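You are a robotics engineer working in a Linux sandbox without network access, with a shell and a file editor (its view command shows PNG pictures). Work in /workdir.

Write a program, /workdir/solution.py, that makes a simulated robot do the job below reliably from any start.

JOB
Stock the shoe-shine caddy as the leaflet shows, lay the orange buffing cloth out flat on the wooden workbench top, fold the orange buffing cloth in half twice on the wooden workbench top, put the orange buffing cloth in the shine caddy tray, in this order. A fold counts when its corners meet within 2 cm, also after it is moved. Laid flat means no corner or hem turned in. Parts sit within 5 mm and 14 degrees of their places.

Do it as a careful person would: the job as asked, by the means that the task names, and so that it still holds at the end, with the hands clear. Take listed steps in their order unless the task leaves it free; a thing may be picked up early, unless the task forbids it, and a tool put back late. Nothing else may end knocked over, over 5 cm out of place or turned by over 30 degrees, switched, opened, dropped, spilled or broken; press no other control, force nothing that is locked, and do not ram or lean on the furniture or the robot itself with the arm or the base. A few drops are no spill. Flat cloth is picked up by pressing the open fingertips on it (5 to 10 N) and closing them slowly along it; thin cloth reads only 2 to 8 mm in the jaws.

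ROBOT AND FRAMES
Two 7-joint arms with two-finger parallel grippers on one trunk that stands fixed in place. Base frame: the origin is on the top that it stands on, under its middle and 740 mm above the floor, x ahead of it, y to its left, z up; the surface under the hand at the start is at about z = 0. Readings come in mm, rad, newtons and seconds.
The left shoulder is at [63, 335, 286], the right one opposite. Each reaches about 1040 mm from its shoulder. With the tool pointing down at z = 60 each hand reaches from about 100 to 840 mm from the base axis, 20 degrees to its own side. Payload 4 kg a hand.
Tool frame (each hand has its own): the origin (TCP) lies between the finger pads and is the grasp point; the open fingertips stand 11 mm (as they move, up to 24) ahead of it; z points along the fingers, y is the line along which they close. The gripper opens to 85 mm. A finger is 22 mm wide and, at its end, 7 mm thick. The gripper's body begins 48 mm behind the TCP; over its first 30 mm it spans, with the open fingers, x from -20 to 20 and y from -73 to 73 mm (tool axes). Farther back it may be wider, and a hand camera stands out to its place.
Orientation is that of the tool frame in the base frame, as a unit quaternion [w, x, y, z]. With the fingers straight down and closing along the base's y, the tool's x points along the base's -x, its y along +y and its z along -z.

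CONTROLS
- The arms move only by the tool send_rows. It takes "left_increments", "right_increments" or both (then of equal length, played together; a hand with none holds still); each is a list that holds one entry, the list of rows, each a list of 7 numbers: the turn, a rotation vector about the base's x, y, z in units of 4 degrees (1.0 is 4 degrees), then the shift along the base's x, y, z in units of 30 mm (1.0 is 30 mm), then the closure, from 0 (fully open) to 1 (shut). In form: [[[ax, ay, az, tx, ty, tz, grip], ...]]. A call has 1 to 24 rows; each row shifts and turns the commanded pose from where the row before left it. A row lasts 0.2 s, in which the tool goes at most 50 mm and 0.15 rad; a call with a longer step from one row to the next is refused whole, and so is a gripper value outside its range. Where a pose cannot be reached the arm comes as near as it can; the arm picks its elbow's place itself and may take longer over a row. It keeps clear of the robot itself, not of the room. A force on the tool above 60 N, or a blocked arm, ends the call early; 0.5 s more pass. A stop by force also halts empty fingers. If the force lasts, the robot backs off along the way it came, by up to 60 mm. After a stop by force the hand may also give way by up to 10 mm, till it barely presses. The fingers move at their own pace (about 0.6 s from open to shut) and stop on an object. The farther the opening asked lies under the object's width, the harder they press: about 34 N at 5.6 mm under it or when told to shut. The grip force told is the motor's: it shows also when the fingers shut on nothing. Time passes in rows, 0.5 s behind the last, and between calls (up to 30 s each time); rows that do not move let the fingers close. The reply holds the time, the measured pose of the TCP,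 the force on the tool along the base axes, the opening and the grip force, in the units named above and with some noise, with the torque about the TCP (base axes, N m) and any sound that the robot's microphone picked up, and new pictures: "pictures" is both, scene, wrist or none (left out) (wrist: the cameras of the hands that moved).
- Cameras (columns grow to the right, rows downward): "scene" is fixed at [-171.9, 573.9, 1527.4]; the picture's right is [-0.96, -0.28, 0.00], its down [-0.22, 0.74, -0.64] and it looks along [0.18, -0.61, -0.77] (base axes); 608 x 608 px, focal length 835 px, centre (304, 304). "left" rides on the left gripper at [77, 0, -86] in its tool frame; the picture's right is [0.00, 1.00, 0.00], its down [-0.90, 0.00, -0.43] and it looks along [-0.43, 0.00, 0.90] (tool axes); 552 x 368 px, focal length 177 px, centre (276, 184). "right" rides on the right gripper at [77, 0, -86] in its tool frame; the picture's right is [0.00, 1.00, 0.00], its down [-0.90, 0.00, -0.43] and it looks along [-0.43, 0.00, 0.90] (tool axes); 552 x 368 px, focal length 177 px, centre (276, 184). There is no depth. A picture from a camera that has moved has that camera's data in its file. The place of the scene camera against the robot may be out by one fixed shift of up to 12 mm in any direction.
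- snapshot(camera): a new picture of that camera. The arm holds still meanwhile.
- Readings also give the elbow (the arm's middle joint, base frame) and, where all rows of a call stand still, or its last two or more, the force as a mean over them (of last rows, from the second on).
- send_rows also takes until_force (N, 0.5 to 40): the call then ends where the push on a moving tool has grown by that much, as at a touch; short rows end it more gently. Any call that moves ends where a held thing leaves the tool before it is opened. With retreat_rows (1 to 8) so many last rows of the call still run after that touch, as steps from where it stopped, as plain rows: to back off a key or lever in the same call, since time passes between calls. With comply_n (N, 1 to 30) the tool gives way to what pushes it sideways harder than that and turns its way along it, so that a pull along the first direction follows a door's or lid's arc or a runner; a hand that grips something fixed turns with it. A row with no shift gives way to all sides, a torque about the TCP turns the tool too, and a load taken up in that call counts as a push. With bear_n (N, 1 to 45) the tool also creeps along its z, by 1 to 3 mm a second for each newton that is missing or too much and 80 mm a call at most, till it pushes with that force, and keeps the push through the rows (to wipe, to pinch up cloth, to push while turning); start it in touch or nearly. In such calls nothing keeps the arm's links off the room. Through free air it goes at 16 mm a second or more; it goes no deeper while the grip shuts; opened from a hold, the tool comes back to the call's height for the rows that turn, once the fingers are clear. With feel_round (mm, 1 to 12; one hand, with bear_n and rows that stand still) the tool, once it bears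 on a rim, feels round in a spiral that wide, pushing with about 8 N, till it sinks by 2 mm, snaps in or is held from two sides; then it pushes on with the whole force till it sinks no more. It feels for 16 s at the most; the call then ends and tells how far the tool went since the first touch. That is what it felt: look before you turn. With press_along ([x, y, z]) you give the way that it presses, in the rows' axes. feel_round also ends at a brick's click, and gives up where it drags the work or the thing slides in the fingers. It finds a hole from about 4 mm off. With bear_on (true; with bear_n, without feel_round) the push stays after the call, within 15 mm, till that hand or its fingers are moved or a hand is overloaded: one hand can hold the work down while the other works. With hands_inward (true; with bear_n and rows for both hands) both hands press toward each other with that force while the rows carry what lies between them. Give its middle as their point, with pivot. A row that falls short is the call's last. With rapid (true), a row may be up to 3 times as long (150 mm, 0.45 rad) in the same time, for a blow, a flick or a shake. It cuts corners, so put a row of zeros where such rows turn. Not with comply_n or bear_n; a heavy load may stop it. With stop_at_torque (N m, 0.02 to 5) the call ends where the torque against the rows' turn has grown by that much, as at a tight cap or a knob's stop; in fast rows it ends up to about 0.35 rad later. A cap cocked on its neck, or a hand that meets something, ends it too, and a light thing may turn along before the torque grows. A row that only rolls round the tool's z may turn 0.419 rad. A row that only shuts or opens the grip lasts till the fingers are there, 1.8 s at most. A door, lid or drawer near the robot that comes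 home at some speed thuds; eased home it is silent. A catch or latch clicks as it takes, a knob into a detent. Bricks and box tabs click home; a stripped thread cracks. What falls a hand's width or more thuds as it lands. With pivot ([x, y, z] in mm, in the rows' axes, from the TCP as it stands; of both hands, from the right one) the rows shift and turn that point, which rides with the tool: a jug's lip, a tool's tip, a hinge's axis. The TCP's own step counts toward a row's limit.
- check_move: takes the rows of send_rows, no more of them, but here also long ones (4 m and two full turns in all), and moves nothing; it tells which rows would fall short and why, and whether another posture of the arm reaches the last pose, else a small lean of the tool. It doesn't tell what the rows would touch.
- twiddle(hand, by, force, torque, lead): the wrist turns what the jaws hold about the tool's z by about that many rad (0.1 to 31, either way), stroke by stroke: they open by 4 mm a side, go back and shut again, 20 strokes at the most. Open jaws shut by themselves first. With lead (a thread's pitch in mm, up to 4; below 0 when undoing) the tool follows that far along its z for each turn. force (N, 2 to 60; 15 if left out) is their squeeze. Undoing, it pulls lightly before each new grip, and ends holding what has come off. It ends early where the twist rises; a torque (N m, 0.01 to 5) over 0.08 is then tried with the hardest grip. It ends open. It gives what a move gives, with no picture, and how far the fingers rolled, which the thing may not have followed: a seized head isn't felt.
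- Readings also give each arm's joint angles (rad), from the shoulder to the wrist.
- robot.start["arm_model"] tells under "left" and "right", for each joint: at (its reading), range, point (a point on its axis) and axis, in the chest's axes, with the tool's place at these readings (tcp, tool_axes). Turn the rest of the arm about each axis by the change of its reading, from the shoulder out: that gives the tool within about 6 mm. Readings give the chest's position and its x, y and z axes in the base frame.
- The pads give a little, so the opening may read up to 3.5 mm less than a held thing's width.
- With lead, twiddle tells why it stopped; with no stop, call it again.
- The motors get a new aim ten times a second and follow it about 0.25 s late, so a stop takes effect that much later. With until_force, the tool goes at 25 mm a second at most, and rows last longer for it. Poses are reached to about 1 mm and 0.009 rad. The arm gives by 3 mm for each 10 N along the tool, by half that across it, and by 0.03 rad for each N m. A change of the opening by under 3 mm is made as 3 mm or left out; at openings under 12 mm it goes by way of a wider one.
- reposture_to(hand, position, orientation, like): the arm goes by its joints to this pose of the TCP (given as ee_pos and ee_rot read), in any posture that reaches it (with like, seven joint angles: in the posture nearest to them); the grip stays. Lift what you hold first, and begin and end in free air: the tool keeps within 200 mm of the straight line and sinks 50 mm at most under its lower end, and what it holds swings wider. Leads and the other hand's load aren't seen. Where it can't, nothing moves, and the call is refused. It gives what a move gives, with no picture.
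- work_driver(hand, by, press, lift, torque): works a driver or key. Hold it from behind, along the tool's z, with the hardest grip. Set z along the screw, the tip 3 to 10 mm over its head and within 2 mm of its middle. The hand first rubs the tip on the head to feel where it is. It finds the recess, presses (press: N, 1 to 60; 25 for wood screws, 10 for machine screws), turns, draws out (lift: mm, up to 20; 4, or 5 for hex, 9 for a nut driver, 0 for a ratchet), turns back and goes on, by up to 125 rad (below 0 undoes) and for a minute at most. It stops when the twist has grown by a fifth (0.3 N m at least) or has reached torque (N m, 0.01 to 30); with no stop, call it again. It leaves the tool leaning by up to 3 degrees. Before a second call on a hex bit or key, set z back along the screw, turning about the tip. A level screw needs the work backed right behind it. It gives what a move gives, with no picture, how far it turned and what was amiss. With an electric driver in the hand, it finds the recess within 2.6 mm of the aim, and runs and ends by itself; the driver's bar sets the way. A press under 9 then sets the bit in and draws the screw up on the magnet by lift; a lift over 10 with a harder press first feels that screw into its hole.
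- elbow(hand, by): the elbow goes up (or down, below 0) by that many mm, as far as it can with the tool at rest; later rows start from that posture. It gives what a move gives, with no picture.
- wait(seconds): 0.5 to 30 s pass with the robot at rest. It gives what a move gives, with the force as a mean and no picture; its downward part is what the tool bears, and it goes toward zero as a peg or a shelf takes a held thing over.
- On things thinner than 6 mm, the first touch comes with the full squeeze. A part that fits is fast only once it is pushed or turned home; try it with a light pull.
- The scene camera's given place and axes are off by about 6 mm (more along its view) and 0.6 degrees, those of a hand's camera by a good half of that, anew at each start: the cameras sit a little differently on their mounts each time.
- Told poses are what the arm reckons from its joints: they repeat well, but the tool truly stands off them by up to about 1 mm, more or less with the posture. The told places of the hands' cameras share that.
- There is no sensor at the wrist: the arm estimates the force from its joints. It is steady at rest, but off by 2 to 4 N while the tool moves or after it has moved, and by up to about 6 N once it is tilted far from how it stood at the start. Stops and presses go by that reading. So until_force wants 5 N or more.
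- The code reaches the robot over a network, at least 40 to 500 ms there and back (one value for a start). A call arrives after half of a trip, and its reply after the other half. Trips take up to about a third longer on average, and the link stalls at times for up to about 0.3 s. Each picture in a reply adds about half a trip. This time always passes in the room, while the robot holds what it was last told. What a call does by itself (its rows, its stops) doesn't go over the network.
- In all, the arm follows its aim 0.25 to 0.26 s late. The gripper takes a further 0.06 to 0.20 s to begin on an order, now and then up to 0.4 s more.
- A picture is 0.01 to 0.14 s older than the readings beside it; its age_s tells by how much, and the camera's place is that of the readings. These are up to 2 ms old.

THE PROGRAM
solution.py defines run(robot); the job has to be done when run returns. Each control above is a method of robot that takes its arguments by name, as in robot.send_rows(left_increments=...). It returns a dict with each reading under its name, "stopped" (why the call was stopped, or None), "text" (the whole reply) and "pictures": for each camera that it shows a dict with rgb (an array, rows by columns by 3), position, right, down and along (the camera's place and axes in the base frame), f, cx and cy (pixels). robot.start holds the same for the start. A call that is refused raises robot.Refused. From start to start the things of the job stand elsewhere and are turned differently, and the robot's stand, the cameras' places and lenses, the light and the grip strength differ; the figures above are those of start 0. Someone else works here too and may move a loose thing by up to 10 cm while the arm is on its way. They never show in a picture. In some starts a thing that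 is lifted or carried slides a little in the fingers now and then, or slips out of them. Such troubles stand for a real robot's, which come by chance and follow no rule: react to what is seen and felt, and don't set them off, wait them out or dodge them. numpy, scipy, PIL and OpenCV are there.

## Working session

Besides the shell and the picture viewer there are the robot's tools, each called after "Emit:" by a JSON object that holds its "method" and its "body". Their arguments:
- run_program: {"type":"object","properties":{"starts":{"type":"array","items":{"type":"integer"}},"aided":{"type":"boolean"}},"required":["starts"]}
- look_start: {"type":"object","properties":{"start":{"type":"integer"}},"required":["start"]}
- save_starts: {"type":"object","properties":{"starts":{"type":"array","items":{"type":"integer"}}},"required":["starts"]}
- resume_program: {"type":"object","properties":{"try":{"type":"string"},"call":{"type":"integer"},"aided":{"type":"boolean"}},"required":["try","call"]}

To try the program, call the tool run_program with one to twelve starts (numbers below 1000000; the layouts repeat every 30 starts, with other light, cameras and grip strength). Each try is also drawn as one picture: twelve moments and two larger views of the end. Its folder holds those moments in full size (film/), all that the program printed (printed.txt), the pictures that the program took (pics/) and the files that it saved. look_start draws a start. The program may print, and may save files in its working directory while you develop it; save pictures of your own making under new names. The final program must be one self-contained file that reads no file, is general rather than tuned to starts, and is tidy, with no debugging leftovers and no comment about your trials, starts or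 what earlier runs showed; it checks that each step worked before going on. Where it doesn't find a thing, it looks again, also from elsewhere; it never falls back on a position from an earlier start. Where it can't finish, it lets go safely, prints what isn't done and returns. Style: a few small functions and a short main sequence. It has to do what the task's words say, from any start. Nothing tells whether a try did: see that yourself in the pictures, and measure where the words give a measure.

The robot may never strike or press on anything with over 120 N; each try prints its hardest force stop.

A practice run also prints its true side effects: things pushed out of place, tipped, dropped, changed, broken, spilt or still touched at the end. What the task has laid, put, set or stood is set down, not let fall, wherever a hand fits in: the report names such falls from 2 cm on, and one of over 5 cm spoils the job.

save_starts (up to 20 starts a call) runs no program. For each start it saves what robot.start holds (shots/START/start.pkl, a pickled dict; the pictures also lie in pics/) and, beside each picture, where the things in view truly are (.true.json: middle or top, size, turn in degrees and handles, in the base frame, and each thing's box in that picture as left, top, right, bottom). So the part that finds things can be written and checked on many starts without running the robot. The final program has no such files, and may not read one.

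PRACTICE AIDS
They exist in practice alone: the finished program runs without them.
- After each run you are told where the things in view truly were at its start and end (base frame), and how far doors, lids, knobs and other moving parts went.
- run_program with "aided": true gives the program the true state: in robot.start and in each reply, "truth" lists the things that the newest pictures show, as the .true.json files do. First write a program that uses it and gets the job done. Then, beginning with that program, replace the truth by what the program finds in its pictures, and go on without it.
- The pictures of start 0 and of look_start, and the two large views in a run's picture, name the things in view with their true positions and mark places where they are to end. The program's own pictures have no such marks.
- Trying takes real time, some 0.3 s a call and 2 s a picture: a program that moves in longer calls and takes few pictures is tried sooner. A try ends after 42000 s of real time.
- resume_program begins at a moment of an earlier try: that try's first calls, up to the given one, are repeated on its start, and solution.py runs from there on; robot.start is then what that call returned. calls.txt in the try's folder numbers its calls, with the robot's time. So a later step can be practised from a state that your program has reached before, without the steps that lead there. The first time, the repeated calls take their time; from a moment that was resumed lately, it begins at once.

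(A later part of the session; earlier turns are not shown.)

```bash
cd /workdir; cat dev/p5_cloth.py
```

```text
# ---------------------------------------------------------------- seeing the cloth

CLOTH = 300.0
HOVER = 310.0
FOLD_BIAS, DRAG1, DRAG2 = 4.0, 40, 50


class Plan:
    """The bench seen from above, as a grid."""

    def __init__(self, cell):
        self.cell, self.corner = cell, np.array([-100.0, -600.0])
        rows, columns = np.mgrid[:int(1100 / cell), :int(800 / cell)]
        self.points = self.place(np.stack([columns, rows], -1))

    def place(self, pixels):
        xy = self.corner + np.asarray(pixels, float) * self.cell
        return np.concatenate([xy, np.full_like(xy[..., :1], 3.0)], -1)

    def at(self, grid, points):
        return sample(grid.astype(np.float32), (points[..., :2] - self.corner) / self.cell)

    def draw(self, view):
        return sample(view.rgb.astype(np.float32), view.project(self.points))


PLAN = Plan(2.0)


def redness(rgb):
    return np.log((rgb[..., 0] + 6.0) / (rgb[..., 1] + 6.0))


def cloth_outline(view, bench):
    """The largest orange patch on the bench, as evenly spaced points that run anticlockwise round it."""
    red = redness(cv2.GaussianBlur(PLAN.draw(view), (0, 0), 0.8))
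    labels, count = ndimage.label(ndimage.binary_opening((red > bench.wood + 0.15) & (bench.clear > -25), iterations=2))
    sizes = np.bincount(labels.ravel())[1:] * PLAN.cell ** 2
    if count == 0 or sizes.max() < 0.05 * CLOTH ** 2:
        return None
    mask = (labels == 1 + sizes.argmax()).astype(np.uint8)
    contour = max(cv2.findContours(mask, cv2.RETR_EXTERNAL, cv2.CHAIN_APPROX_NONE)[0], key=len)
    ring = PLAN.place(ndimage.gaussian_filter1d(contour[:, 0].astype(float), 1.0, axis=0, mode='wrap'))
    run = np.r_[0, np.cumsum(np.linalg.norm(np.roll(ring, -1, 0) - ring, axis=1))]
    even = np.arange(0, run[-1], 2.0)
    ring = np.stack([np.interp(even, run[:-1], ring[:, k], period=run[-1]) for k in range(3)], 1)
    return ring if area_of(ring) > 0 else ring[::-1]


def area_of(ring):
    return np.cross(ring, np.roll(ring, -1, 0))[:, 2].sum() / 2


def tips_of(ring):
    """The outline's points that stick out: where each is, its inward bearing and how like a corner it is."""
    def opening(near, far):
        ahead, behind = np.roll(ring, -far, 0) - np.roll(ring, -near, 0), np.roll(ring, far, 0) - np.roll(ring, near, 0)
        return np.arctan2(np.cross(ahead, behind)[:, 2], (ahead * behind).sum(1)) % (2 * np.pi), ahead

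    sharp = opening(0, 12)[0]
    (short, ahead), (long, _) = opening(4, 16), opening(4, 36)
    picks = np.flatnonzero((sharp == ndimage.minimum_filter1d(sharp, 21, mode='wrap')) & (sharp < 2.6))
    likeness = np.exp(-((short - np.pi / 2) / 0.45) ** 2) * (0.5 + 0.5 * np.exp(-((long - np.pi / 2) / 0.3) ** 2))
    return [(ring[k], bearing(ahead[k]) + short[k] / 2, likeness[k] + 0.3 * (np.pi - sharp[k])) for k in picks]


def side_of(ring, a, b, reach):
    """The straight line, as a point and a direction, that the outline follows from near a to near b."""
    way = unit(b - a)
    share, off = (ring - a) @ way / np.linalg.norm(b - a), (ring - a) @ np.cross(UP, way)
    near = ring[(abs(off) < reach) & (abs(share - 0.5) < 0.42)]
    if len(near) < 15:
        return a, way
    return near.mean(0), np.linalg.svd(near - near.mean(0), full_matrices=False)[2][0]


class Sheet:
    """The cloth's outline, with the four-sided figure that fits it and how far the two differ."""

    def __init__(self, ring):
        corners = np.array([at_height(p, 3) for p in cv2.boxPoints(cv2.minAreaRect(ring[:, :2].astype(np.float32)))])
        corners = corners if area_of(corners) > 0 else corners[::-1]
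        for reach in (30, 14, 8):
            sides = [side_of(ring, corners[k - 1], corners[k], reach) for k in range(4)]
            corners = np.array([p + d * np.cross(q - p, e)[2] / (np.cross(d, e)[2] + 1e-9)
                                for (p, d), (q, e) in zip(sides, sides[1:] + sides[:1])])
        edges = np.roll(corners, -1, 0) - corners
        self.ring, self.corners, self.middle = ring, corners, ring.mean(0)
        self.share, self.sides = area_of(ring) / CLOTH ** 2, np.linalg.norm(edges, axis=1)
        self.blunt = np.linalg.norm(ring - corners[:, None], axis=-1).min(1).max()
        self.ragged = abs(np.cross(unit(edges), ring[:, None] - corners)[..., 2]).min(1).max()

    def is_flat(self, slack=1.0):
        return (self.share > 1 - 0.06 * slack and self.sides.min() > CLOTH - 20 * slack
                and max(self.blunt, self.ragged) < 9 * slack)

    def edge(self, way):
        """The two ends of the side that faces that way."""
        k = ((self.corners + np.roll(self.corners, -1, 0)) @ way).argmax()
        return self.corners[[k, (k + 1) % 4]]


def find_cloth(hands, bench, guess):
    """Looks down on the cloth from over its middle."""
    left, right = hands
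    stand_by(left)
    others = [bench.middle + [0, y, 0] for y in (0, -200, 200)]
    for _ in range(6):
        point = at_height(guess, 440)
        swing(right, *right.eased(point, pointing(bearing(point - right.shoulder) + np.pi), bench.solids)[:2])
        ring = cloth_outline(right.look(), bench)
        if ring is not None and np.linalg.norm((ring.mean(0) - point)[:2]) < 60:
            return Sheet(ring)
        if ring is None and not others:
            break
        guess = others.pop(0) if ring is None else ring.mean(0)
    raise Unfinished('the cloth is not to be seen')


# ---------------------------------------------------------------- carrying the cloth

class Pinch:
    """A place to pinch: the point, the bearing of the ridge into the cloth and the opening to start from.

    Slant is the angle between the ridge and the cloth's trail when it is laid; leeway lists other turns that will do.
    """

    def __init__(self, edge, inward, inset, gap, slant=np.pi / 2, leeway=()):
        self.point = at_height(edge, 1) + inset * heading(inward)
        self.inward, self.gap, self.slant, self.turns = inward, gap, slant, np.r_[0, leeway]


class Carry:
    """A way to move the cloth: each hand's poses, from over its pinch, through the pinch, along its track."""

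    def __init__(self, merit, poses, gap):
        self.merit, self.poses, self.gap = merit, poses, gap
        self.lane, self.slack, self.worth = None, 0, 0

    def at(self, k, hands=None, up=0.0):
        return {hand: (pos[k] + UP * up, rot[k]) for hand, (pos, rot) in self.poses.items() if hands is None or hand in hands}

    def rest(self, first):
        return [self.at(k) for k in range(first, len(next(iter(self.poses.values()))[0]))]

    def widen(self, by, first):
        (a, _), (b, _) = self.poses.values()
        step = unit((a - b)[first:] * [1, 1, 0]) * by / 2
        a[first:] += step
        b[first:] -= step


def pinch_poses(hand, pinch, yaws, solids):
    """For each yaw, the best pose in which the fingertips stand on the cloth, and its merit."""
    pitches = np.array([0, 0.2, -0.2, 0.4, -0.4, 0.6, -0.6])
    rot = pointing(yaws[:, None], pitches)
    pos = pinch.point - tip_ahead(pinch.gap) * rot[..., 2] + times(11 * abs(np.sin(pitches)) + 1, UP)
    room = np.min([hand.room(pos + UP * up, rot, pinch.gap, solids) for up in (0, 80)], axis=0)
    merit = np.where(room > 6, np.minimum(room, 25) - 50 * abs(pitches), -np.inf)
    best = np.arange(len(yaws)), merit.argmax(1)
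    return pos[best], rot[best], merit[best]


def holds_for(hand, pinch, track, solids, other=None):
    """A hand's best ways to pinch and then to follow a track (points, turns of the cloth there).

    Other is the pinch and the track of the other hand, to which this one leaves room.
    """
    turns = np.tile(pinch.turns, 2)
    yaws = pinch.inward + turns + np.repeat([0, np.pi], len(pinch.turns))
    beside = [Solid(other[0].point + UP * 230, [60, 0, 170])] if other else []
    pos, rot, merit = pinch_poses(hand, pinch, yaws, solids + beside)
    kept = merit > -np.inf
    yaws, pos, rot, merit = yaws[kept], pos[kept], rot[kept], (merit - 25 * abs(turns))[kept]
    if not kept.any():
        return pos, rot, merit
    points, others = (np.r_[[at_height(job[0].point, HOVER)], job[1][0]] for job in ((pinch, track), other or (pinch, track)))
    beside = [Solid(others[:, None, None] + UP * 230, [60, 0, 170])] if other else []
    way = hand.eased(points, pointing(yaws[:, None] + np.r_[0, track[1]]), solids + beside, tip_ahead(0), 20)
    pos, rot, room = np.insert(way[0], 1, pos, axis=1), np.insert(way[1], 1, rot, axis=1), way[2].min(1)
    unwinds = abs(np.diff(hand.posture(pos, rot)[1][..., 6])).max(1) > np.pi
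    leaning = np.arccos(-rot[..., 2, 2].clip(-1, 1))
    merit = np.where((room > 5) & ~unwinds, merit + np.minimum(room, 25) - 20 * (leaning.mean(1) + leaning[:, -1]), -np.inf)
    best = [k for k in np.argsort(-merit)[:4] if merit[k] > -np.inf]
    return pos[best], rot[best], merit[best]


def carries_for(hands, pinches, tracks, solids):
    """The ways in which one hand for each pinch can take it along its track."""
    jobs, found, gap = list(zip(pinches, tracks)), [], pinches[0].gap
    if len(jobs) == 1:
        return [Carry(merit, {hand: (pos, rot)}, gap) for hand in hands
                for pos, rot, merit in zip(*holds_for(hand, *jobs[0], solids))]
    for first, second in (hands, hands[::-1]):
        if unit(first.shoulder - second.shoulder) @ unit(tracks[0][0][-1] - tracks[1][0][-1]) < -0.3:
            continue
        a = holds_for(first, *jobs[0], solids, jobs[1])
        b = holds_for(second, *jobs[1], solids, jobs[0]) if len(a[2]) else a
        if len(b[2]):
            room = apart(first.balls(a[0][:, None], a[1][:, None], gap), second.balls(b[0], b[1], gap)).min(-1)
            merit = a[2][:, None] + b[2] + 0.6 * np.minimum(room, 70)
            i, j = np.unravel_index(np.where(room > 15, merit, -np.inf).argmax(), merit.shape)
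            if room[i, j] > 15:
                found.append(Carry(merit[i, j], {first: (a[0][i], a[1][i]), second: (b[0][j], b[1][j])}, gap))
    return found


def touches_for(hands, pinches, solids):
    return carries_for(hands, pinches, [(pinch.point[None] + 60 * UP, [0]) for pinch in pinches], solids)


def ease_of(hands, choices, solids):
    """The merit of the best of these choices of pinches."""
    return max([carry.merit for pinches in choices for carry in touches_for(hands, pinches, solids)], default=-np.inf)


def lanes_on(bench, length, width):
    """Places to lay cloth, as (merit, frame): it is drawn in along the frame's x and its held edge ends at the origin."""
    sheet = np.array([(x, y, 0) for x in np.linspace(-length, 0, 9) for y in np.linspace(-width / 2, width / 2, 9)])
    centres = PLAN.points[::5, ::5].reshape(-1, 3)
    away = np.linalg.norm(centres - bench.middle, axis=1)
    centres, away = (values[(away < 260) & (PLAN.at(bench.clear, centres) > 60)] for values in (centres, away))
    found = []
    for yaw in np.arange(24) * np.pi / 12:
        ends = centres + length / 2 * heading(yaw)
        room, run_up = (PLAN.at(bench.clear, ends[:, None] + sheet @ turn(UP * yaw).T - back * heading(yaw)).min(1)
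                        for back in (0, 70))
        merit = 1.5 * np.minimum(room, 30) + 0.3 * np.clip(run_up, -70, 10) - 0.05 * away
        for _ in range(5):
            best = merit.argmax()
            if room[best] > 0:
                found.append((merit[best], Frame(*ends[best, :2], yaw)))
            merit[np.linalg.norm(ends - ends[best], axis=1) < 45] = -1e3
    return found


def trailing(hang, drag=0):
    """The way, in a lane's frame, that lays hanging cloth out flat. Its hem touches down at a glancing angle."""
    path = [[-hang - 95, 0, hang + 18], [-hang - 15, 0, hang - 15], [-0.5 * hang - 15, 0, 0.45 * hang], [-25, 0, 22]]
    return np.r_[np.subtract(path, [drag, 0, 0]), [[0, 0, 7]]]


def tracks_to(lane, pinches, laying, span):
    """How the pinches, the left one first, lift the cloth and lay it in the lane; and how far it swings."""
    laying, left, right = lane.world(laying), pinches[0].point, pinches[-1].point
    middle, over, high = at_height((left + right) / 2, 0), at_height(laying[0], 0), UP * (laying[0, 2] + 10)
    centres = np.r_[[middle + 40 * UP, middle + high, (middle + over) / 2 + high], laying]
    shares, tracks = np.interp(np.arange(len(centres)), [1, 3], [0, 1]), []
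    widths = np.interp(np.arange(len(centres)), [0, 2], [np.linalg.norm(left - right), span])
    swung = wrapped(lane.yaw + np.pi / 2 - bearing(left - right)) if len(pinches) == 2 else 0
    for side, pinch in zip((1, -1), pinches):
        turned = swung + wrapped(lane.yaw + np.pi + side * pinch.slant - pinch.inward - swung)
        across = heading(lane.yaw + np.pi / 2 + (shares - 1) * swung)
        tracks.append((centres + side * times(widths / 2, across), shares * turned))
    return tracks, swung


def carries_to(lanes, hands, pinches, laying, span, solids):
    found = []
    for (merit, lane), order in product(lanes, [pinches, pinches[::-1]][:len(pinches)]):
        tracks, swung = tracks_to(lane, order, laying, span)
        twist = sum(max(0, abs(turns[-1] - swung) - 0.8) for _, turns in tracks) * (len(tracks) - 1)
        if abs(swung) < 1.9:
            for carry in carries_for(hands, order, tracks, solids):
                carry.merit, carry.lane = carry.merit + merit - 8 * abs(swung) - 15 * twist, lane
                found.append(carry)
    return found


def stand_by(hand):
    """Takes a hand out of the way, to its own side."""
    side = np.sign(hand.shoulder[1])
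    pos = np.array([290, 270 if side > 0 else -480, 390.0])
    if np.linalg.norm(hand.pos - pos) > 20:
        swing(hand, pos, pointing(np.pi + 0.6 * side))


def get_ready(hands, carries):
    """Takes the hands over the pinches of the best carry that the arms can follow, and returns it."""
    for carry in sorted(carries, key=lambda carry: -carry.merit)[:5]:
        for hand in hands:
            if hand not in carry.poses:
                stand_by(hand)
        if all([swing(hand, *carry.at(0)[hand]) for hand in hands if hand in carry.poses]) and can_move(*carry.rest(1)):
            return carry
        for hand in hands[::-1]:
            stand_by(hand)
    return None


def holds_cloth(hand):
    return hand.opening == 0 and 0.6 < hand.gap < 25


def pinch_up(carry):
    """Presses the open fingertips on the cloth, shuts them and lifts a little."""
    hands = list(carry.poses)
    for hand in hands:
        hand.opening = carry.gap
    if move(carry.at(1, up=80)) and move(carry.at(1, up=5), step=20):
        grip(hands, carry.gap, rows=4, bear_n=8)
        grip(hands, 0, rows=int(carry.gap / 6), bear_n=8)
        move(carry.at(1, up=15), step=10)


def let_go(hands, solids, opening=36):
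    grip(hands, opening, rows=3)
    shift(hands, UP * 40, step=14)
    move({hand: hand.eased(at_height(hand.pos, HOVER), hand.rot, solids, gap=opening)[:2] for hand in hands})


def tauten(carry, slack):
    """Draws the hands apart till the cloth between them is straight, and widens the rest of the carry to match."""
    a, b = carry.poses
    way, before = unit((a.pos - b.pos) * [1, 1, 0]), a.force - b.force
    move({a: (a.pos + way * slack / 2, a.rot), b: (b.pos - way * slack / 2, b.rot)}, step=2.5, until_force=7)
    pull = max(0.0, (before - a.force + b.force) @ way / 2)
    carry.widen((a.pos - b.pos - carry.at(5)[a][0] + carry.at(5)[b][0]) @ way - 0.6 * pull, 5)


def lay_down(carry, solids, slack=0):
    """From the pinch on: lifts the cloth, lets it come to rest, lays it and lets go. Returns whether it stayed in hand."""
    hands = list(carry.poses)
    done = all(holds_cloth(hand) for hand in hands) and move(*carry.rest(2)[:4], step=24)
    if done and slack:
        tauten(carry, slack)
    done = (done and move(carry.at(5)) and grip(hands, 0, rows=5)
            and move(carry.at(6), step=12) and move(*carry.rest(7), step=18))
    if not done and any(holds_cloth(hand) and hand.pos[2] > 70 for hand in hands):
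        move(carry.rest(2)[-2], carry.rest(2)[-1], step=24)
    let_go(hands, solids)
    return done


# ---------------------------------------------------------------- spreading, folding and putting away

def fold_line(corners, way):
    """The pinches at the two ends of the line along which a flat cloth is folded, to be laid along that way."""
    k = ((corners + np.roll(corners, -1, 0)) @ way).argmax()
    ahead_right, ahead_left, back_left, back_right = np.roll(corners, -k, 0)
    back = FOLD_BIAS * unit(back_left + back_right - ahead_left - ahead_right)
    left, right = (ahead_left + back_left) / 2 + back, (ahead_right + back_right) / 2 + back
    return [Pinch(left, bearing(right - left), 14, 36), Pinch(right, bearing(left - right), 14, 36)]


def spreading_lanes(hands, bench):
    """The lanes in which the whole cloth has room, and in which both hands can then reach a fold line."""
    found = []
    for merit, lane in lanes_on(bench, CLOTH + 6, CLOTH + 6):
        corners = lane.world(CLOTH / 2 * np.array([[0, -1, 0], [0, 1, 0], [-2, 1, 0], [-2, -1, 0]]))
        ease = ease_of(hands, [fold_line(corners, way) for way in lane.axes.T[:2]], bench.solids)
        found.append((merit + 0.4 * ease, Frame(*lane.world([-17, 0, 0])[:2], lane.yaw)))
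    return [lane for lane in sorted(found, key=lambda lane: -lane[0])[:24] if lane[0] > -np.inf]


def spreads_for(hands, bench, lanes, tips, last):
    """The ways to hang the cloth up by two tips, best by two next corners, that were not the last ones held."""
    def worth(pair):
        span = np.linalg.norm(pair[0][0] - pair[1][0])
        again = sum(np.linalg.norm((tip[0] - point)[:2]) < 60 for tip in pair for point in last)
        return pair[0][2] + pair[1][2] + min(span, 270) / 150 - max(span - 320, 0) / 50 - 0.4 * again ** 2

    found = []
    for pair in sorted(combinations(tips, 2), key=worth, reverse=True)[:5]:
        pinches = [Pinch(point, inward, 24, 44, np.pi / 4, (-0.5, 0.5)) for point, inward, _ in pair]
        span = np.linalg.norm(pinches[0].point - pinches[1].point)
        if span > 120 and not (found and 100 * worth(pair) + 230 < max(carry.merit for carry in found)):
            for carry in carries_to(lanes, hands, pinches, trailing(280), 250, bench.solids):
                carry.merit, carry.slack, carry.worth = carry.merit + 100 * worth(pair), 295 - min(span, 238), worth(pair)
                carry.widen(min(span, 238) - 250, 3)
                found.append(carry)
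    return found


def drags_for(hands, bench, tips):
    """The ways to lift a heap by one tip and trail it out."""
    path = np.array([[-390, 0, 390], [-350, 0, 350], [-210, 0, 200], [-30, 0, 25], [0, 0, 7]])
    lanes, found = sorted(lanes_on(bench, 400, 200), key=lambda lane: -lane[0])[:16], []
    for point, inward, likeness in sorted(tips, key=lambda tip: -tip[2])[:3]:
        for carry in carries_to(lanes, hands, [Pinch(point, inward, 26, 44, 0, (-0.8, 0.8))], path, 0, bench.solids):
            carry.merit += 100 * likeness + 40 * abs(np.sin(carry.lane.yaw))
            found.append(carry)
    return found


def tug(hands, bench, a, b):
    """Sets the shut fingertips on two corners and strokes outward, which draws the pleats between them out."""
    for inset in (38, 60, 85):
        spots = [Pinch(p, bearing(q - p), inset, 0, leeway=np.array([1, -1, 2]) * np.pi / 4) for p, q in ((a, b), (b, a))]
        carry = get_ready(hands, touches_for(hands, spots, bench.solids))
        if carry:
            pair = list(carry.poses)
            for hand in pair:
                hand.opening = 0
            if move(carry.at(1, up=60)) and move(carry.at(1, up=4), step=20):
                grip(pair, 0, rows=4, bear_n=6)
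                move({hand: (hand.pos - 16 * heading(spot.inward), hand.rot) for hand, spot in zip(pair, spots)},
                     step=2.5, bear_n=6)
            shift(pair, UP * 30, step=8)
            move(carry.at(0))
            return


def flatten(hands, bench, sheet):
    """Spreads and smooths the cloth till its outline is that of the whole square."""
    lanes, last, smoothed = spreading_lanes(hands, bench), [], False
    for _ in range(14):
        note('flat', sheet)
        if smoothed and sheet.is_flat():
            return sheet
        smoothed, place = not smoothed and sheet.is_flat(2.5), sheet.middle
        if smoothed:
            for ends in sorted([sheet.corners[::2], sheet.corners[1::2]], key=lambda ends: np.linalg.norm(ends[0] - ends[1])):
                tug(hands, bench, *ends)
        else:
            tips = tips_of(sheet.ring)
            spreads = spreads_for(hands, bench, lanes, tips, last) if sheet.share > 0.29 else []
            carry = get_ready(hands, [carry for carry in spreads if carry.worth > 1.8])
            carry = carry or get_ready(hands, drags_for(hands, bench, tips))
            if not carry:
                raise Unfinished('no edge of the cloth is within reach')
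            pinch_up(carry)
            note('carry', carry)
            lay_down(carry, bench.solids, carry.slack)
            last = [pos for pos, _ in carry.at(-1).values()] if len(carry.poses) == 2 else []
            place = carry.lane.world([-CLOTH / 2, 0, 0])
        sheet = find_cloth(hands, bench, place)
    raise Unfinished('the cloth does not lie flat')


def fold_once(hands, bench, sheet):
    """Lifts the cloth by its middle line and lays it doubled. Returns the lane in which it lies."""
    found, right = [], hands[1:]
    for merit, lane in lanes_on(bench, CLOTH / 2, CLOTH + 6):
        ease = ease_of(right, [[Pinch(lane.world([-68, 0, 0]), lane.yaw, 0, 50)]], bench.solids)
        pinches = fold_line(sheet.corners, lane.axes[:, 0])
        span = np.linalg.norm(pinches[0].point - pinches[1].point)
        if ease > -np.inf and abs(wrapped(lane.yaw + np.pi / 2 - bearing(pinches[0].point - pinches[1].point))) < 1:
            found += carries_to([(merit + ease, lane)], hands, pinches, trailing(134, DRAG1), span, bench.solids)
    carry = get_ready(hands, found)
    if carry:
        pinch_up(carry)
        note('carry', carry)
        lay_down(carry, bench.solids)
    return carry and carry.lane


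def reach_of_ends(hand, bench, along):
    """How far the strip's two ends lie from the fingertips, ahead and back along it."""
    ring = cloth_outline(hand.look(), bench)
    if ring is None:
        return 0, 0
    ring = ring - hand.pos - tip_ahead(hand.gap) * hand.rot[:, 2]
    ends = (ring @ along)[abs(ring @ np.cross(UP, along)) < 30]
    return (np.percentile(ends, 85), -np.percentile(ends, 15)) if len(ends) else (0, 0)


def fold_again(hands, bench, sheet, to_crease):
    """Raises a ridge through both layers across the strip's middle, lifts it and lays it. Returns the lane."""
    hand, crease, hems = hands[1], sheet.edge(to_crease), sheet.edge(-to_crease)
    along, middle = unit(crease[1] - crease[0] + hems[0] - hems[1]), 0.45 * crease.mean(0) + 0.55 * hems.mean(0)
    lanes = [(merit + ease_of([hand], [[Pinch(lane.origin, lane.yaw + np.pi / 2, 0, 56)]], bench.solids), lane)
             for merit, lane in lanes_on(bench, CLOTH / 2 + DRAG2, CLOTH / 2 + 20)]
    carry = get_ready(hands, [carry for side in (1, -1) for carry in carries_to(
        [lane for lane in lanes if lane[0] > -np.inf], [hand], [Pinch(middle, bearing(along) + side * np.pi / 2, 0, 50)],
        trailing(120, DRAG2), 0, bench.solids)])
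    if not carry:
        return None
    for tries in range(3):
        pinch_up(carry)
        ahead, back = reach_of_ends(hand, bench, along)
        note('ridge', carry, ahead, back)
        if tries == 2 or (hand.gap > 3.7 and abs(ahead - back) < 7):
            break
        move(carry.at(1, up=7), step=10)
        grip([hand], 40, rows=3)
        carry.gap = 40
        carry.poses[hand][0][1:3] += along * np.clip((ahead - back) / 2, -15, 15)
    hang = np.clip((ahead + back) / 2, 85, 130)
    carry.poses[hand][0][5:] += (trailing(hang, DRAG2) - trailing(120, DRAG2)) @ carry.lane.axes.T
    lay_down(carry, bench.solids)
    return carry.lane


def put_in_tray(hands, bench, sheet, to_crease):
    """Takes the folded cloth by its last crease and draws it over the tray's rim onto the tray's floor."""
    hand, crease = hands[1], sheet.edge(to_crease)
    along = bearing(crease[1] - crease[0])
    point = crease.mean(0) + 20 * heading(along + np.pi / 2)
    path = np.array([[-255, 0, 188], [-175, 0, 142], [-95, 0, 100], [-45, 0, 52], [0, 0, 27]])
    tray, found = bench.caddy.world([0, 36, 0]), []
    for yaw in bench.caddy.yaw + np.array([0, np.pi, -np.pi / 2]):
        lane = Frame(*(tray + 66 * heading(yaw))[:2], yaw)
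        room = clearance(lane.world([[x, y, 110] for x in (-270, -220) for y in (-70, 0, 70)]), 0, bench.solids)
        for side in (0, np.pi):
            found += carries_to([(min(room, 40), lane)], [hand], [Pinch(point, along + side, 0, 56)], path, 0, bench.solids)
    carry = get_ready(hands, found)
    if not carry:
        raise Unfinished('the hand cannot take the cloth to the tray')
    pinch_up(carry)
    note('carry', carry)
    return lay_down(carry, bench.solids)
```

```bash
cd /workdir; cat dev/x_truth.py dev/x_run.py dev/mk.sh dev/mkc.sh dev/res.sh dev/rect.py dev/t_cal.py dev/mock.py dev/t_mock.py dev/mont.py; ls runs | tail -30; nproc
```

```text
# ---- dev only: truth bookkeeping, logging
LOG = open('log.txt', 'w', buffering=1); CALLS = open('moves.txt', 'w', buffering=1)
def log(*a): print(*a, file=LOG); print('#', *a, file=CALLS)
class Spy:
    def __init__(s, robot):
        s.r = robot; s.start = robot.start; s.Refused = robot.Refused; s.T = {}; s.t = 0; s.n = 0; s.note(robot.start)
    def note(s, rep):
        for t in rep.get('truth') or []: s.T[t['name']] = t
        s.t = rep.get('time_s', s.t); s.last = rep
        for l in rep['text'].split('\n'):
            if l and not l.startswith(('time_s', 'left_', 'right_', 'chest', 'taken', 'left joints', 'right joints')) and 'changed by as much' not in l and 'every row' not in l:
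                log('  !', s.t, l.replace('out of reach, approached as far as the arm can', 'short')[:150])
        return rep
    def __getattr__(s, name):
        def call(**k):
            import sys
            try: rep = s.note(getattr(s.r, name)(**k))
            except s.Refused as e: log('  ! refused', name, str(e)[:150]); raise
            s.n += 1; f = sys._getframe(1); who = []
            while f and len(who) < 2:
                if f.f_code.co_name not in ('send', 'move', 'grip', 'shift', '<listcomp>', '<genexpr>'): who.append(f.f_code.co_name)
                f = f.f_back
            hs = [h for h in ('left', 'right') if (h + '_increments' in k or k.get('hand') == h) and h + '_ee_pos' in rep]
            print(s.n, s.t, '<'.join(who), name[:4], {a: b for a, b in k.items() if np.isscalar(b) and a != 'hand'} or '', 'STOP' if rep.get('stopped') else '',
                  *[f"{h[0]}{np.round(rep[h + '_ee_pos'], 1).tolist()} F{r0(rep[h + '_contact_force'])} g{rep[h + '_finger_gap']}" for h in hs], file=CALLS)
            return rep
        return call

class TrueShirt:
    def __init__(s, t):
        m = np.zeros(PLAN.points.shape[:2], np.uint8); P = np.array(t['corners'] + t['own_corners'] + [t['neck']])[:, :2]
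        cv2.fillPoly(m, [cv2.convexHull(((P - PLAN.corner) / 2).astype(np.int32))], 1); s.d = (ndimage.distance_transform_edt(m == 0) * 2).astype('f4')
    def distance(s, p): return np.maximum(999 - PLAN.at(999 - s.d, p) - np.where(p[..., 2] < 40, 18, 0), p[..., 2] - 150)

def r0(x): return np.round(np.asarray(x, float)).astype(int).tolist()

class TrueBench:
    def __init__(s, spy, hands):
        T = spy.T; L = T['caddy leaflet']; F = Frame(*L['centre'][:2], np.radians(L['yaw']))
        W = T['wooden workbench top']; B = Frame(*W['top'][:2], np.radians(W['yaw']))
        C = Frame(145, -535, -np.pi / 2) if W['yaw'] < -60 else Frame(410, -558, -np.pi / 4); s.caddy = C
        s.solids = robot_solids(hands) + [Solid(F.world([0, -20, 132]), [210, 3, 153], F.axes @ turn([-0.524, 0, 0])), Solid(C.world([55, 0, 22]), [175, 155, 22], C.axes),
            TrueShirt(T['blue work t-shirt']), Solid(C.world([65, -110, 50]), [40, 20, 55], C.axes)]
        flat = s.solids + [Solid(F.world([0, 0, 0]), [210, 96, 10], F.axes)]
        s.clear = np.minimum(np.min([o.distance(PLAN.points) for o in flat], 0), -Solid(B.origin, [725, 395, 900], B.axes).distance(PLAN.points))
        s.clear = ndimage.distance_transform_edt(s.clear > 0) * 2 - ndimage.distance_transform_edt(s.clear <= 0) * 2
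        s.middle = np.array([230, -40, 0.])

def _dev_look(spy, hands, bench, tag, at, marks=()):
    l, r = hands
    stand_by(r); swing(l, *l.eased(at_height(at, 420), pointing(1.6), bench.solids)[:2]); grip([l], OPEN)
    V = l.look(); ring = cloth_outline(V, bench); c = spy.T['orange buffing cloth']; K = np.array(c['own_corners'])
    log(tag, 't', spy.t, 'own', r0(K), 'open', c['lies_open'], 'top', c['top_z'], 'area', round(area_of(ring) / 280 ** 2, 2))
    return V, ring, K

def dev_draw(V, tag, K, tips=(), chosen=(), centre=None):
    c = K.mean(0) if centre is None else centre
    I, J = np.meshgrid(np.arange(400), np.arange(400)); X = np.stack([c[0] + (200 - J) * 1.2, c[1] + (200 - I) * 1.2, I * 0 + 3], -1)
    im = sample(V.rgb, V.project(X))[:, :, ::-1].copy(); px = lambda p: (int(round(200 - (p[1] - c[1]) / 1.2)), int(round(200 - (p[0] - c[0]) / 1.2)))
    for i, k in enumerate(K): cv2.circle(im, px(k), 2, (255, 0, 0), -1); cv2.putText(im, str(i), px(k), 0, .45, (255, 0, 0), 1)
    for p, a, q in tips: cv2.line(im, px(p), px(p + 26 * heading(a)), (0, 255, 0), 1); cv2.putText(im, '%.1f' % q, px(p - 22 * heading(a) + [0, 10, 0]), 0, .35, (0, 0, 0), 1)
    for p, a, q in chosen: cv2.circle(im, px(p + 26 * heading(a)), 6, (255, 255, 255), 1)
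    cv2.imwrite(f'top_{tag}.png', im)

SPY = []; NPIC = [0]
def spread_of(K): return round(max(np.linalg.norm(a - b) for a, b in combinations(K, 2)))
def note(tag, x, *more):
    spy = SPY[0]; c = spy.T['orange buffing cloth']; K = np.array(c['own_corners'], float)
    if isinstance(x, Carry):
        hs = list(x.poses); log(f'  {tag} t{spy.t:.0f}', ''.join(h.side[0] for h in hs), 'lane', r0(x.lane.origin[:2]), r0(np.degrees(x.lane.yaw)), 'm', round(x.merit), 'w', round(x.worth, 1), 'gaps', [h.gap for h in hs], r0(more))
        if tag == 'ridge': t = hs[0].pos + 24 * hs[0].rot[:, 2]; log('    true ends', r0((K - t) @ hs[0].rot[:, 1]), r0((K - t) @ hs[0].rot[:, 0]))
        return
    NPIC[0] += 1; V = View(spy.last['pictures']['right']); ctr = x.middle; n = 260; k = 1.9 if x.share > 0.35 or tag == 'flat' else 1.0
    I, J = np.meshgrid(np.arange(n), np.arange(n)); X = np.stack([ctr[0] + (n / 2 - J) * k, ctr[1] + (n / 2 - I) * k, I * 0 + ctr[2]], -1)
    im = sample(V.rgb, V.project(X))[:, :, ::-1].copy(); px = lambda p: (int(round(n / 2 - (p[1] - ctr[1]) / k)), int(round(n / 2 - (p[0] - ctr[0]) / k)))
    for i, q in enumerate(K): cv2.circle(im, px(q), 2, (255, 0, 0), -1)
    for q in x.corners: cv2.circle(im, px(np.clip(q, -2e3, 2e3)), 2, (0, 255, 0), -1)
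    cv2.imwrite(f'top_{NPIC[0]:02d}{tag}.png', im)
    t = f'{NPIC[0]} {tag} t{spy.t:.0f} share {x.share:.2f} sides {r0(x.sides)} blunt {x.blunt:.0f} rag {x.ragged:.0f} | open {c["lies_open"]} top {c["top_z"]:.0f}'
    if tag == 'flat': log(t, r0(np.linalg.norm(K - np.roll(K, -1, 0), axis=1)))
    else: L = more[0].local(K); o = np.lexsort([L[:, 2], L[:, 1] > L[:, 1].mean()] if tag == 'f1' else [L[:, 2]]); log(t, r0(L[o]), 'spread', spread_of(K) if tag != 'f1' else [spread_of(L[o[:2]]), spread_of(L[o[2:]])])
MOUNTS = np.array([[500.0, -375.0, -2.5618, 3.1487, 1.3952, -0.0026, 0.0025, 0.0002], [514.0, -210.0, -0.5669, -1.1378, -5.1645, -0.002, 0.0039, -0.0009], [442.0, -398.0, -2.4617, -2.4328, 7.0734, 0.0009, 0.0043, 0.0022], [523.0, -228.0, 1.4334, -3.5523, 7.8706, 0.0043, -0.0081, -0.0016], [441.0, -165.0, -2.1146, 0.699, 3.7179, 0.0038, 0.0041, -0.0034], [494.0, -370.0, -0.1262, 5.1644, -0.3252, -0.002, 0.0066, 0.0013], [458.0, -356.0, -2.4014, -1.5079, 3.5297, -0.004, 0.0019, 0.0012], [471.0, -348.0, -2.5033, -2.1078, 6.1002, 0.0045, -0.0057, -0.0017], [477.0, -379.0, 1.1752, -0.4203, 5.5184, -0.0007, -0.0042, 0.0006], [437.0, -163.0, 1.6253, -1.1228, 1.0466, -0.0028, 0.001, 0.0027], [452.0, -405.0, -2.0665, -1.1799, -1.8109, -0.007, 0.0023, 0.0023], [430.0, -253.0, -1.2082, -0.4546, -0.3281, 0.0036, -0.0006, -0.0006]])
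def begin(robot):
    spy = Spy(robot); SPY.append(spy); hands = [Hand(spy, s) for s in ('left', 'right')]
    move({h: h.eased(at_height(h.pos, 380), h.rot, robot_solids(hands))[:2] for h in hands})
    stand_by(hands[0]); hands[0].look(); r = hands[1]; swing(r, np.array([230, -100, 440.]), pointing(4.0)); V = r.look(); bench = TrueBench(spy, hands); del bench.solids[6]
    r.mount = MOUNTS[np.linalg.norm(MOUNTS[:, :2] - spy.T['caddy leaflet']['centre'][:2], axis=1).argmin(), 2:]
    C = bench.caddy; bench.solids += [Solid(C.world([55, 0, 6]), [175, 155, 6], C.axes), Solid(C.world([0, -107, 22]), [112, 39, 22], C.axes)] + [Solid(C.world([u, 36, 22]), [3.5, 110, 22], C.axes) for u in (-108.5, 108.5)] + [Solid(C.world([0, 142.5, 22]), [112, 3.5, 22], C.axes)]
    top = PLAN.draw(V); red = redness(top); bench.wood = np.median(red[(bench.clear > 10) & (top.sum(-1) > 0) & (red > 0.08)])
    return spy, hands, bench
def tray_look(hands, bench):
    r = hands[1]; T = bench.caddy.world([0, 36, 18]); swing(r, *r.eased(T + [30, -30, 300], pointing(2.2), bench.solids)[:2]); r.look()
    s = Sheet(bench.caddy.world([[x, y, 20] for x, y in [(-99, -63), (99, -63), (99, 135), (-99, 135)]])); note('f3', s, bench.caddy)
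def run(robot):
    spy, hands, bench = begin(robot)
    try:
        sheet = flatten(hands, bench, find_cloth(hands, bench, bench.middle))
        lane = fold_once(hands, bench, sheet); sheet = find_cloth(hands, bench, lane.world([-70, 0, 0])); note('f1', sheet, lane)
        lane = fold_again(hands, bench, sheet, lane.axes[:, 0]); sheet = find_cloth(hands, bench, lane.world([-60, 0, 0])); note('f2', sheet, lane)
        put_in_tray(hands, bench, sheet, lane.axes[:, 0]); tray_look(hands, bench)
    except Exception:
        import traceback; log(traceback.format_exc()[-400:])
#!/bin/bash
cd /workdir/dev; F=""; for f in "$@"; do F="$F $f.py"; done; cat $F > ../solution.py; python3 -m py_compile ../solution.py; date
#!/bin/bash
cd /workdir/dev; ./mk.sh p0_head p1_view p2_arm p5_cloth x_truth x_run
#!/bin/bash
# res.sh NNN [scale] [grep] : logs and top views (one row a start) of a run
cd /workdir; date; for d in $(ls -d runs/$1_* | sort -t t -k3 -n); do echo "== $d"; grep -E "${3:-.}" $d/log.txt | cut -c1-190; done
python3 - $1 ${2:-0.6} <<'PY'
import sys,glob,cv2,numpy as np
rows=[]
for d in sorted(glob.glob(f'runs/{sys.argv[1]}_*'),key=lambda d:int(d.split('start')[1])):
    ims=[cv2.imread(f) for f in sorted(glob.glob(d+'/top_*.png'))][-11:]
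    if not ims: continue
    h=max(i.shape[0] for i in ims);r=np.hstack([np.pad(i,((0,h-i.shape[0]),(0,2),(0,0))) for i in ims]);cv2.putText(r,d.split('start')[1],(4,26),0,1,(0,255,0),2);rows.append(r)
W=max(r.shape[1] for r in rows);M=np.vstack([np.pad(r,((0,2),(0,W-r.shape[1]),(0,0))) for r in rows]);k=float(sys.argv[2])
cv2.imwrite('view/a.jpg',cv2.resize(M,None,fx=k,fy=k,interpolation=cv2.INTER_AREA),[1,88])
PY
import pickle,numpy as np,cv2
def load(s): return pickle.load(open(f'/workdir/runs/007_start{s}/data.pkl','rb'))
def rect(P,o,e1,e2,n,s,z):
    I,J=np.meshgrid(np.arange(n[0]),np.arange(n[1]))
    X=np.array([o[0],o[1],z])+((I-n[0]/2)*s)[...,None]*e1+((n[1]/2-J)*s)[...,None]*e2
    d=X-P['position'];w=np.maximum(d@P['along'],1)
    return cv2.remap(P['rgb'],(P['cx']-.5+P['f']*(d@P['right'])/w).astype('f4'),(P['cy']-.5+P['f']*(d@P['down'])/w).astype('f4'),cv2.INTER_CUBIC)[:,:,::-1].copy()
def proj(P,X):
    d=np.array(X,float)-P['position'];z=d@P['along'];return np.stack([P['cx']-.5+P['f']*(d@P['right'])/z,P['cy']-.5+P['f']*(d@P['down'])/z],-1)
import sys;sys.path.insert(0,'/workdir/dev')
from rect import load
for f in('p0_head','p1_view'): exec(open(f'/workdir/dev/{f}.py').read())
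SS=[1,2,3,6,12,14,16,18,20,22,23,26]
def finger_edges(g=42.6,t=7,tip=11,w=11):
    return np.concatenate([line(np.array(a)*[1,s,1],np.array(b)*[1,s,1],n) for s in(1,-1) for a,b,n in
      (((w,g+1,tip),(w,g+t-1,tip),8),((w-2,g,tip),(2-w,g,tip),12),((-w,g,tip-2),(-w,g,-22),20),((w,g+t,tip-1),(w,g+t,tip-6),5))])
def caddy_edges(g):
    u1,u2,u3,u4,v,r1,r3,r4,rd,zt,zf,vw,wt=g
    E=[circle([u,v,zt],r,n) for u,r,n in((u1,r1,36),(u2,r1,36),(u3,r3,28),(u4,r4,20))]+[circle([u,v,zf],rd,30) for u in(u1,u2)]
    E+=[line([-105,-146,zt],[105,-146,zt],20),line([112,-140,zt],[112,vw-5,zt],8),line([112,vw+5,44],[112,140,44],16),line([-100,vw,44],[100,vw,44],16),line([-100,vw+wt,44],[100,vw+wt,44],16),line([112-wt,vw+12,44],[112-wt,130,44],16)]
    return np.concatenate(E)
G0=np.array([-74,-10.5,43.9,86.8,-110.5,27.8,18.8,10.8,19.8,28,19,-74.8,7.])
GS=[];M={}
for s in SS:
    D,T=load(s);R=[d for d in D if d['side']=='right']
    bright=np.percentile([d['pic']['rgb'] for d in R[:5]],100,axis=0)
    d=R[2];E=placed(finger_edges(),d['rot'],d['pos'])
    out=lambda x:[(drawn_in(View(d['pic'],np.r_[x,0,0,0]),E),np.ones(len(E)))]
    img=edge_image(bright)
    x,q=max((fit_edges(out,g,[5,5,5],[img],[6,4,3,2,2]) for g in product((-4,4),(-4,4),(0,))),key=lambda r:r[1])
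    V=[d for d in R if d['tag'][:5] in('wells','parts')]
    c=T['wooden shine caddy'];F=Frame(*c['centre'][:2],np.radians(c['yaw']))
    def out2(p):
        F2=Frame(F.origin[0]+p[6],F.origin[1]+p[7],F.yaw+p[8])
        E2=placed(caddy_edges(p[9:]),F2.axes,F2.origin);o=[]
        for v in V:
            e=drawn_in(View(v['pic'],p[:6]),E2);o.append((e,(e[:,0,1]<205)&(e[:,0,1]>5)&(e[:,0,0]>5)&(e[:,0,0]<546)))
        return o+[(drawn_in(View(d['pic'],p[:6]),E),np.ones(len(E)))]
    p,q2=fit_edges(out2,np.r_[x,0,0,0,0,0,0,G0],np.r_[3,3,3,.008,.008,.008,.5,.5,.002,np.ones(13)*.7],[edge_image(v['pic']['rgb']) for v in V]+[img],[5,4,3,3,2,2,1.5])
    print(s,x.round(1),round(q,2),'|',p[:3].round(1),np.degrees(p[3:6]).round(2),p[6:8].round(1),round(q2,2));GS.append(p[9:]);M[s]=p[:6]
print(np.median(GS,0).round(1));print(np.std(GS,0).round(1))
import pickle;pickle.dump(M,open('/workdir/dev/mounts.pkl','wb'))
# smoke test: kinematic robot, pictures = stored picture warped over the bench plane
import sys,os,pickle,runpy,time,numpy as np,cv2
from scipy.spatial.transform import Rotation as Rot
sys.path.insert(0,'/workdir/dev');from rect import load
class Mock:
    class Refused(Exception):pass
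    def __init__(s,n):
        s.start=pickle.load(open(f'/workdir/shots/{n}/start.pkl','rb'));s.D,s.T=load(n);s.start['truth']=list(s.T.values());s.S=dict(s.start);s.n=0
        s.cam={}
        for h in('left','right'):
            P=s.start['pictures'][h];R=s.rot(h);s.cam[h]={k:R.T@(P[k]-(np.array(s.S[h+'_ee_pos']) if k=='position' else 0)) for k in('position','right','down','along')}
    def rot(s,h): return Rot.from_quat(np.roll(s.S[h+'_ee_rot'],-1)).as_matrix()
    def rep(s): s.n+=1;s.S['time_s']=s.n;s.S['text']='';s.S['stopped']=None;return dict(s.S)
    def send_rows(s,**k):
        for h in('left','right'):
            if h+'_increments' not in k: continue
            rows=k[h+'_increments'][0];assert 1<=len(rows)<=24
            import json;json.dumps(k)
            for r in rows:
                r=np.array(r);assert np.linalg.norm(r[3:6])*30<=50 and np.radians(np.linalg.norm(r[:3])*4)<=.15 and 0<=r[6]<=1,r
                s.S[h+'_ee_pos']=list(s.S[h+'_ee_pos']+r[3:6]*30);s.S[h+'_ee_rot']=list(np.roll(Rot.from_matrix(Rot.from_rotvec(np.radians(r[:3]*4)).as_matrix()@s.rot(h)).as_quat(),1))
                s.S[h+'_finger_gap']=max(85*(1-r[6]),3)
        return s.rep()
    def reposture_to(s,hand,position,orientation,like):
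        import json;json.dumps([position,orientation,like])
        s.S[hand+'_ee_pos']=position;s.S[hand+'_ee_rot']=orientation;return s.rep()
    def wait(s,seconds): return s.rep()
    def check_move(s,**k): return {'text':'','stopped':None}
    def snapshot(s,camera):
        R=s.rot(camera);P=dict(s.start['pictures'][camera])
        for k,v in s.cam[camera].items(): P[k]=R@v+(np.array(s.S[camera+'_ee_pos']) if k=='position' else 0)
        d=min((d for d in s.D if d['side']==camera),key=lambda d:np.linalg.norm(d['pic']['position']-P['position']))['pic']
        I,J=np.meshgrid(np.arange(552),np.arange(368));ray=((I-275.5)/P['f'])[...,None]*P['right']+((J-183.5)/P['f'])[...,None]*P['down']+P['along']
        X=P['position']+ray*(-P['position'][2]/np.minimum(ray[...,2:],-1e-3))-d['position'];w=np.maximum(X@d['along'],1)
        P['rgb']=cv2.remap(d['rgb'],(275.5+d['f']*(X@d['right'])/w).astype('f4'),(183.5+d['f']*(X@d['down'])/w).astype('f4'),1,borderMode=cv2.BORDER_REPLICATE)
        return {'pictures':{camera:P},'text':'taken','stopped':None,'truth':list(s.T.values())}
os.makedirs('/tmp/mock',exist_ok=True);os.chdir('/tmp/mock');t=time.time()
m=Mock(int(sys.argv[1]));runpy.run_path('/workdir/solution.py')['run'](m);print('calls',m.n,'cpu',round(time.time()-t))
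# smoke test with a scripted cloth: python3 dev/t_mock.py START
import sys
s=open('/workdir/solution.py').read()+'''
_find=find_cloth;_n=[0];_L=[None];_lay=lay_down
def lay_down(c,*a):
    _L[0]=c.lane;return _lay(c,*a)
def _box(a,b,w):
    C=_L[0].world([[a,-w,3],[b,-w,3],[b,w,3],[a,w,3]]);return Sheet(np.concatenate([np.linspace(C[k-1],C[k],120,endpoint=False) for k in range(4)]))
def find_cloth(h,b,g):
    import time;s=_find(h,b,b.middle+[0,-100,0]);_n[0]+=1;n=_n[0];print(n,round(time.process_time()))
    return s if n==1 else _box(-260,0,80) if n==2 else _box(-283,17,150) if n in(3,4) else _box(-130,12,150) if n==5 else _box(-125,20,72)
'''
open('/tmp/sol_t.py','w').write(s)
exec(open('/workdir/dev/mock.py').read().replace('/workdir/solution.py','/tmp/sol_t.py'))
print(open('/tmp/mock/log.txt').read())
import sys,cv2,numpy as np,os
# mont.py cols scale files : packs pictures into rows of at most cols*400 px
W=int(sys.argv[1])*400;k=float(sys.argv[2]);ims=[]
for f in sys.argv[3:]:
    im=cv2.imread(f);t=os.path.basename(f)[:-4].replace('top_','');d=os.path.basename(os.path.dirname(f)).replace('start','s')
    cv2.putText(im,d+' '+t,(4,16),0,.5,(0,255,0),1);ims.append(im)
W=max(W,max(i.shape[1] for i in ims));rows=[[]]
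for i in ims:
    if sum(j.shape[1] for j in rows[-1])+i.shape[1]>W: rows.append([])
    rows[-1].append(i)
out=[]
for r in rows:
    h=max(i.shape[0] for i in r);x=np.hstack([np.pad(i,((0,h-i.shape[0]),(0,0),(0,0))) for i in r]);out.append(x)
W=max(x.shape[1] for x in out);M=np.vstack([np.pad(x,((0,0),(0,W-x.shape[1]),(0,0))) for x in out])
cv2.imwrite('/workdir/view/a.jpg',cv2.resize(M,None,fx=k,fy=k,interpolation=cv2.INTER_AREA),[1,88])
015_start0
016_start0
017_start0
018_start0
019_start0
020_start0
021_start0
022_start0
023_start0
024_start0
025_start0
026_start0
027_start0
028_start0
029_start0
030_start0
031_start0
032_start0
033_start0
034_start0
035_start0
036_start0
037_start1
037_start14
037_start16
037_start18
037_start20
037_start23
037_start26
037_start3
2
```

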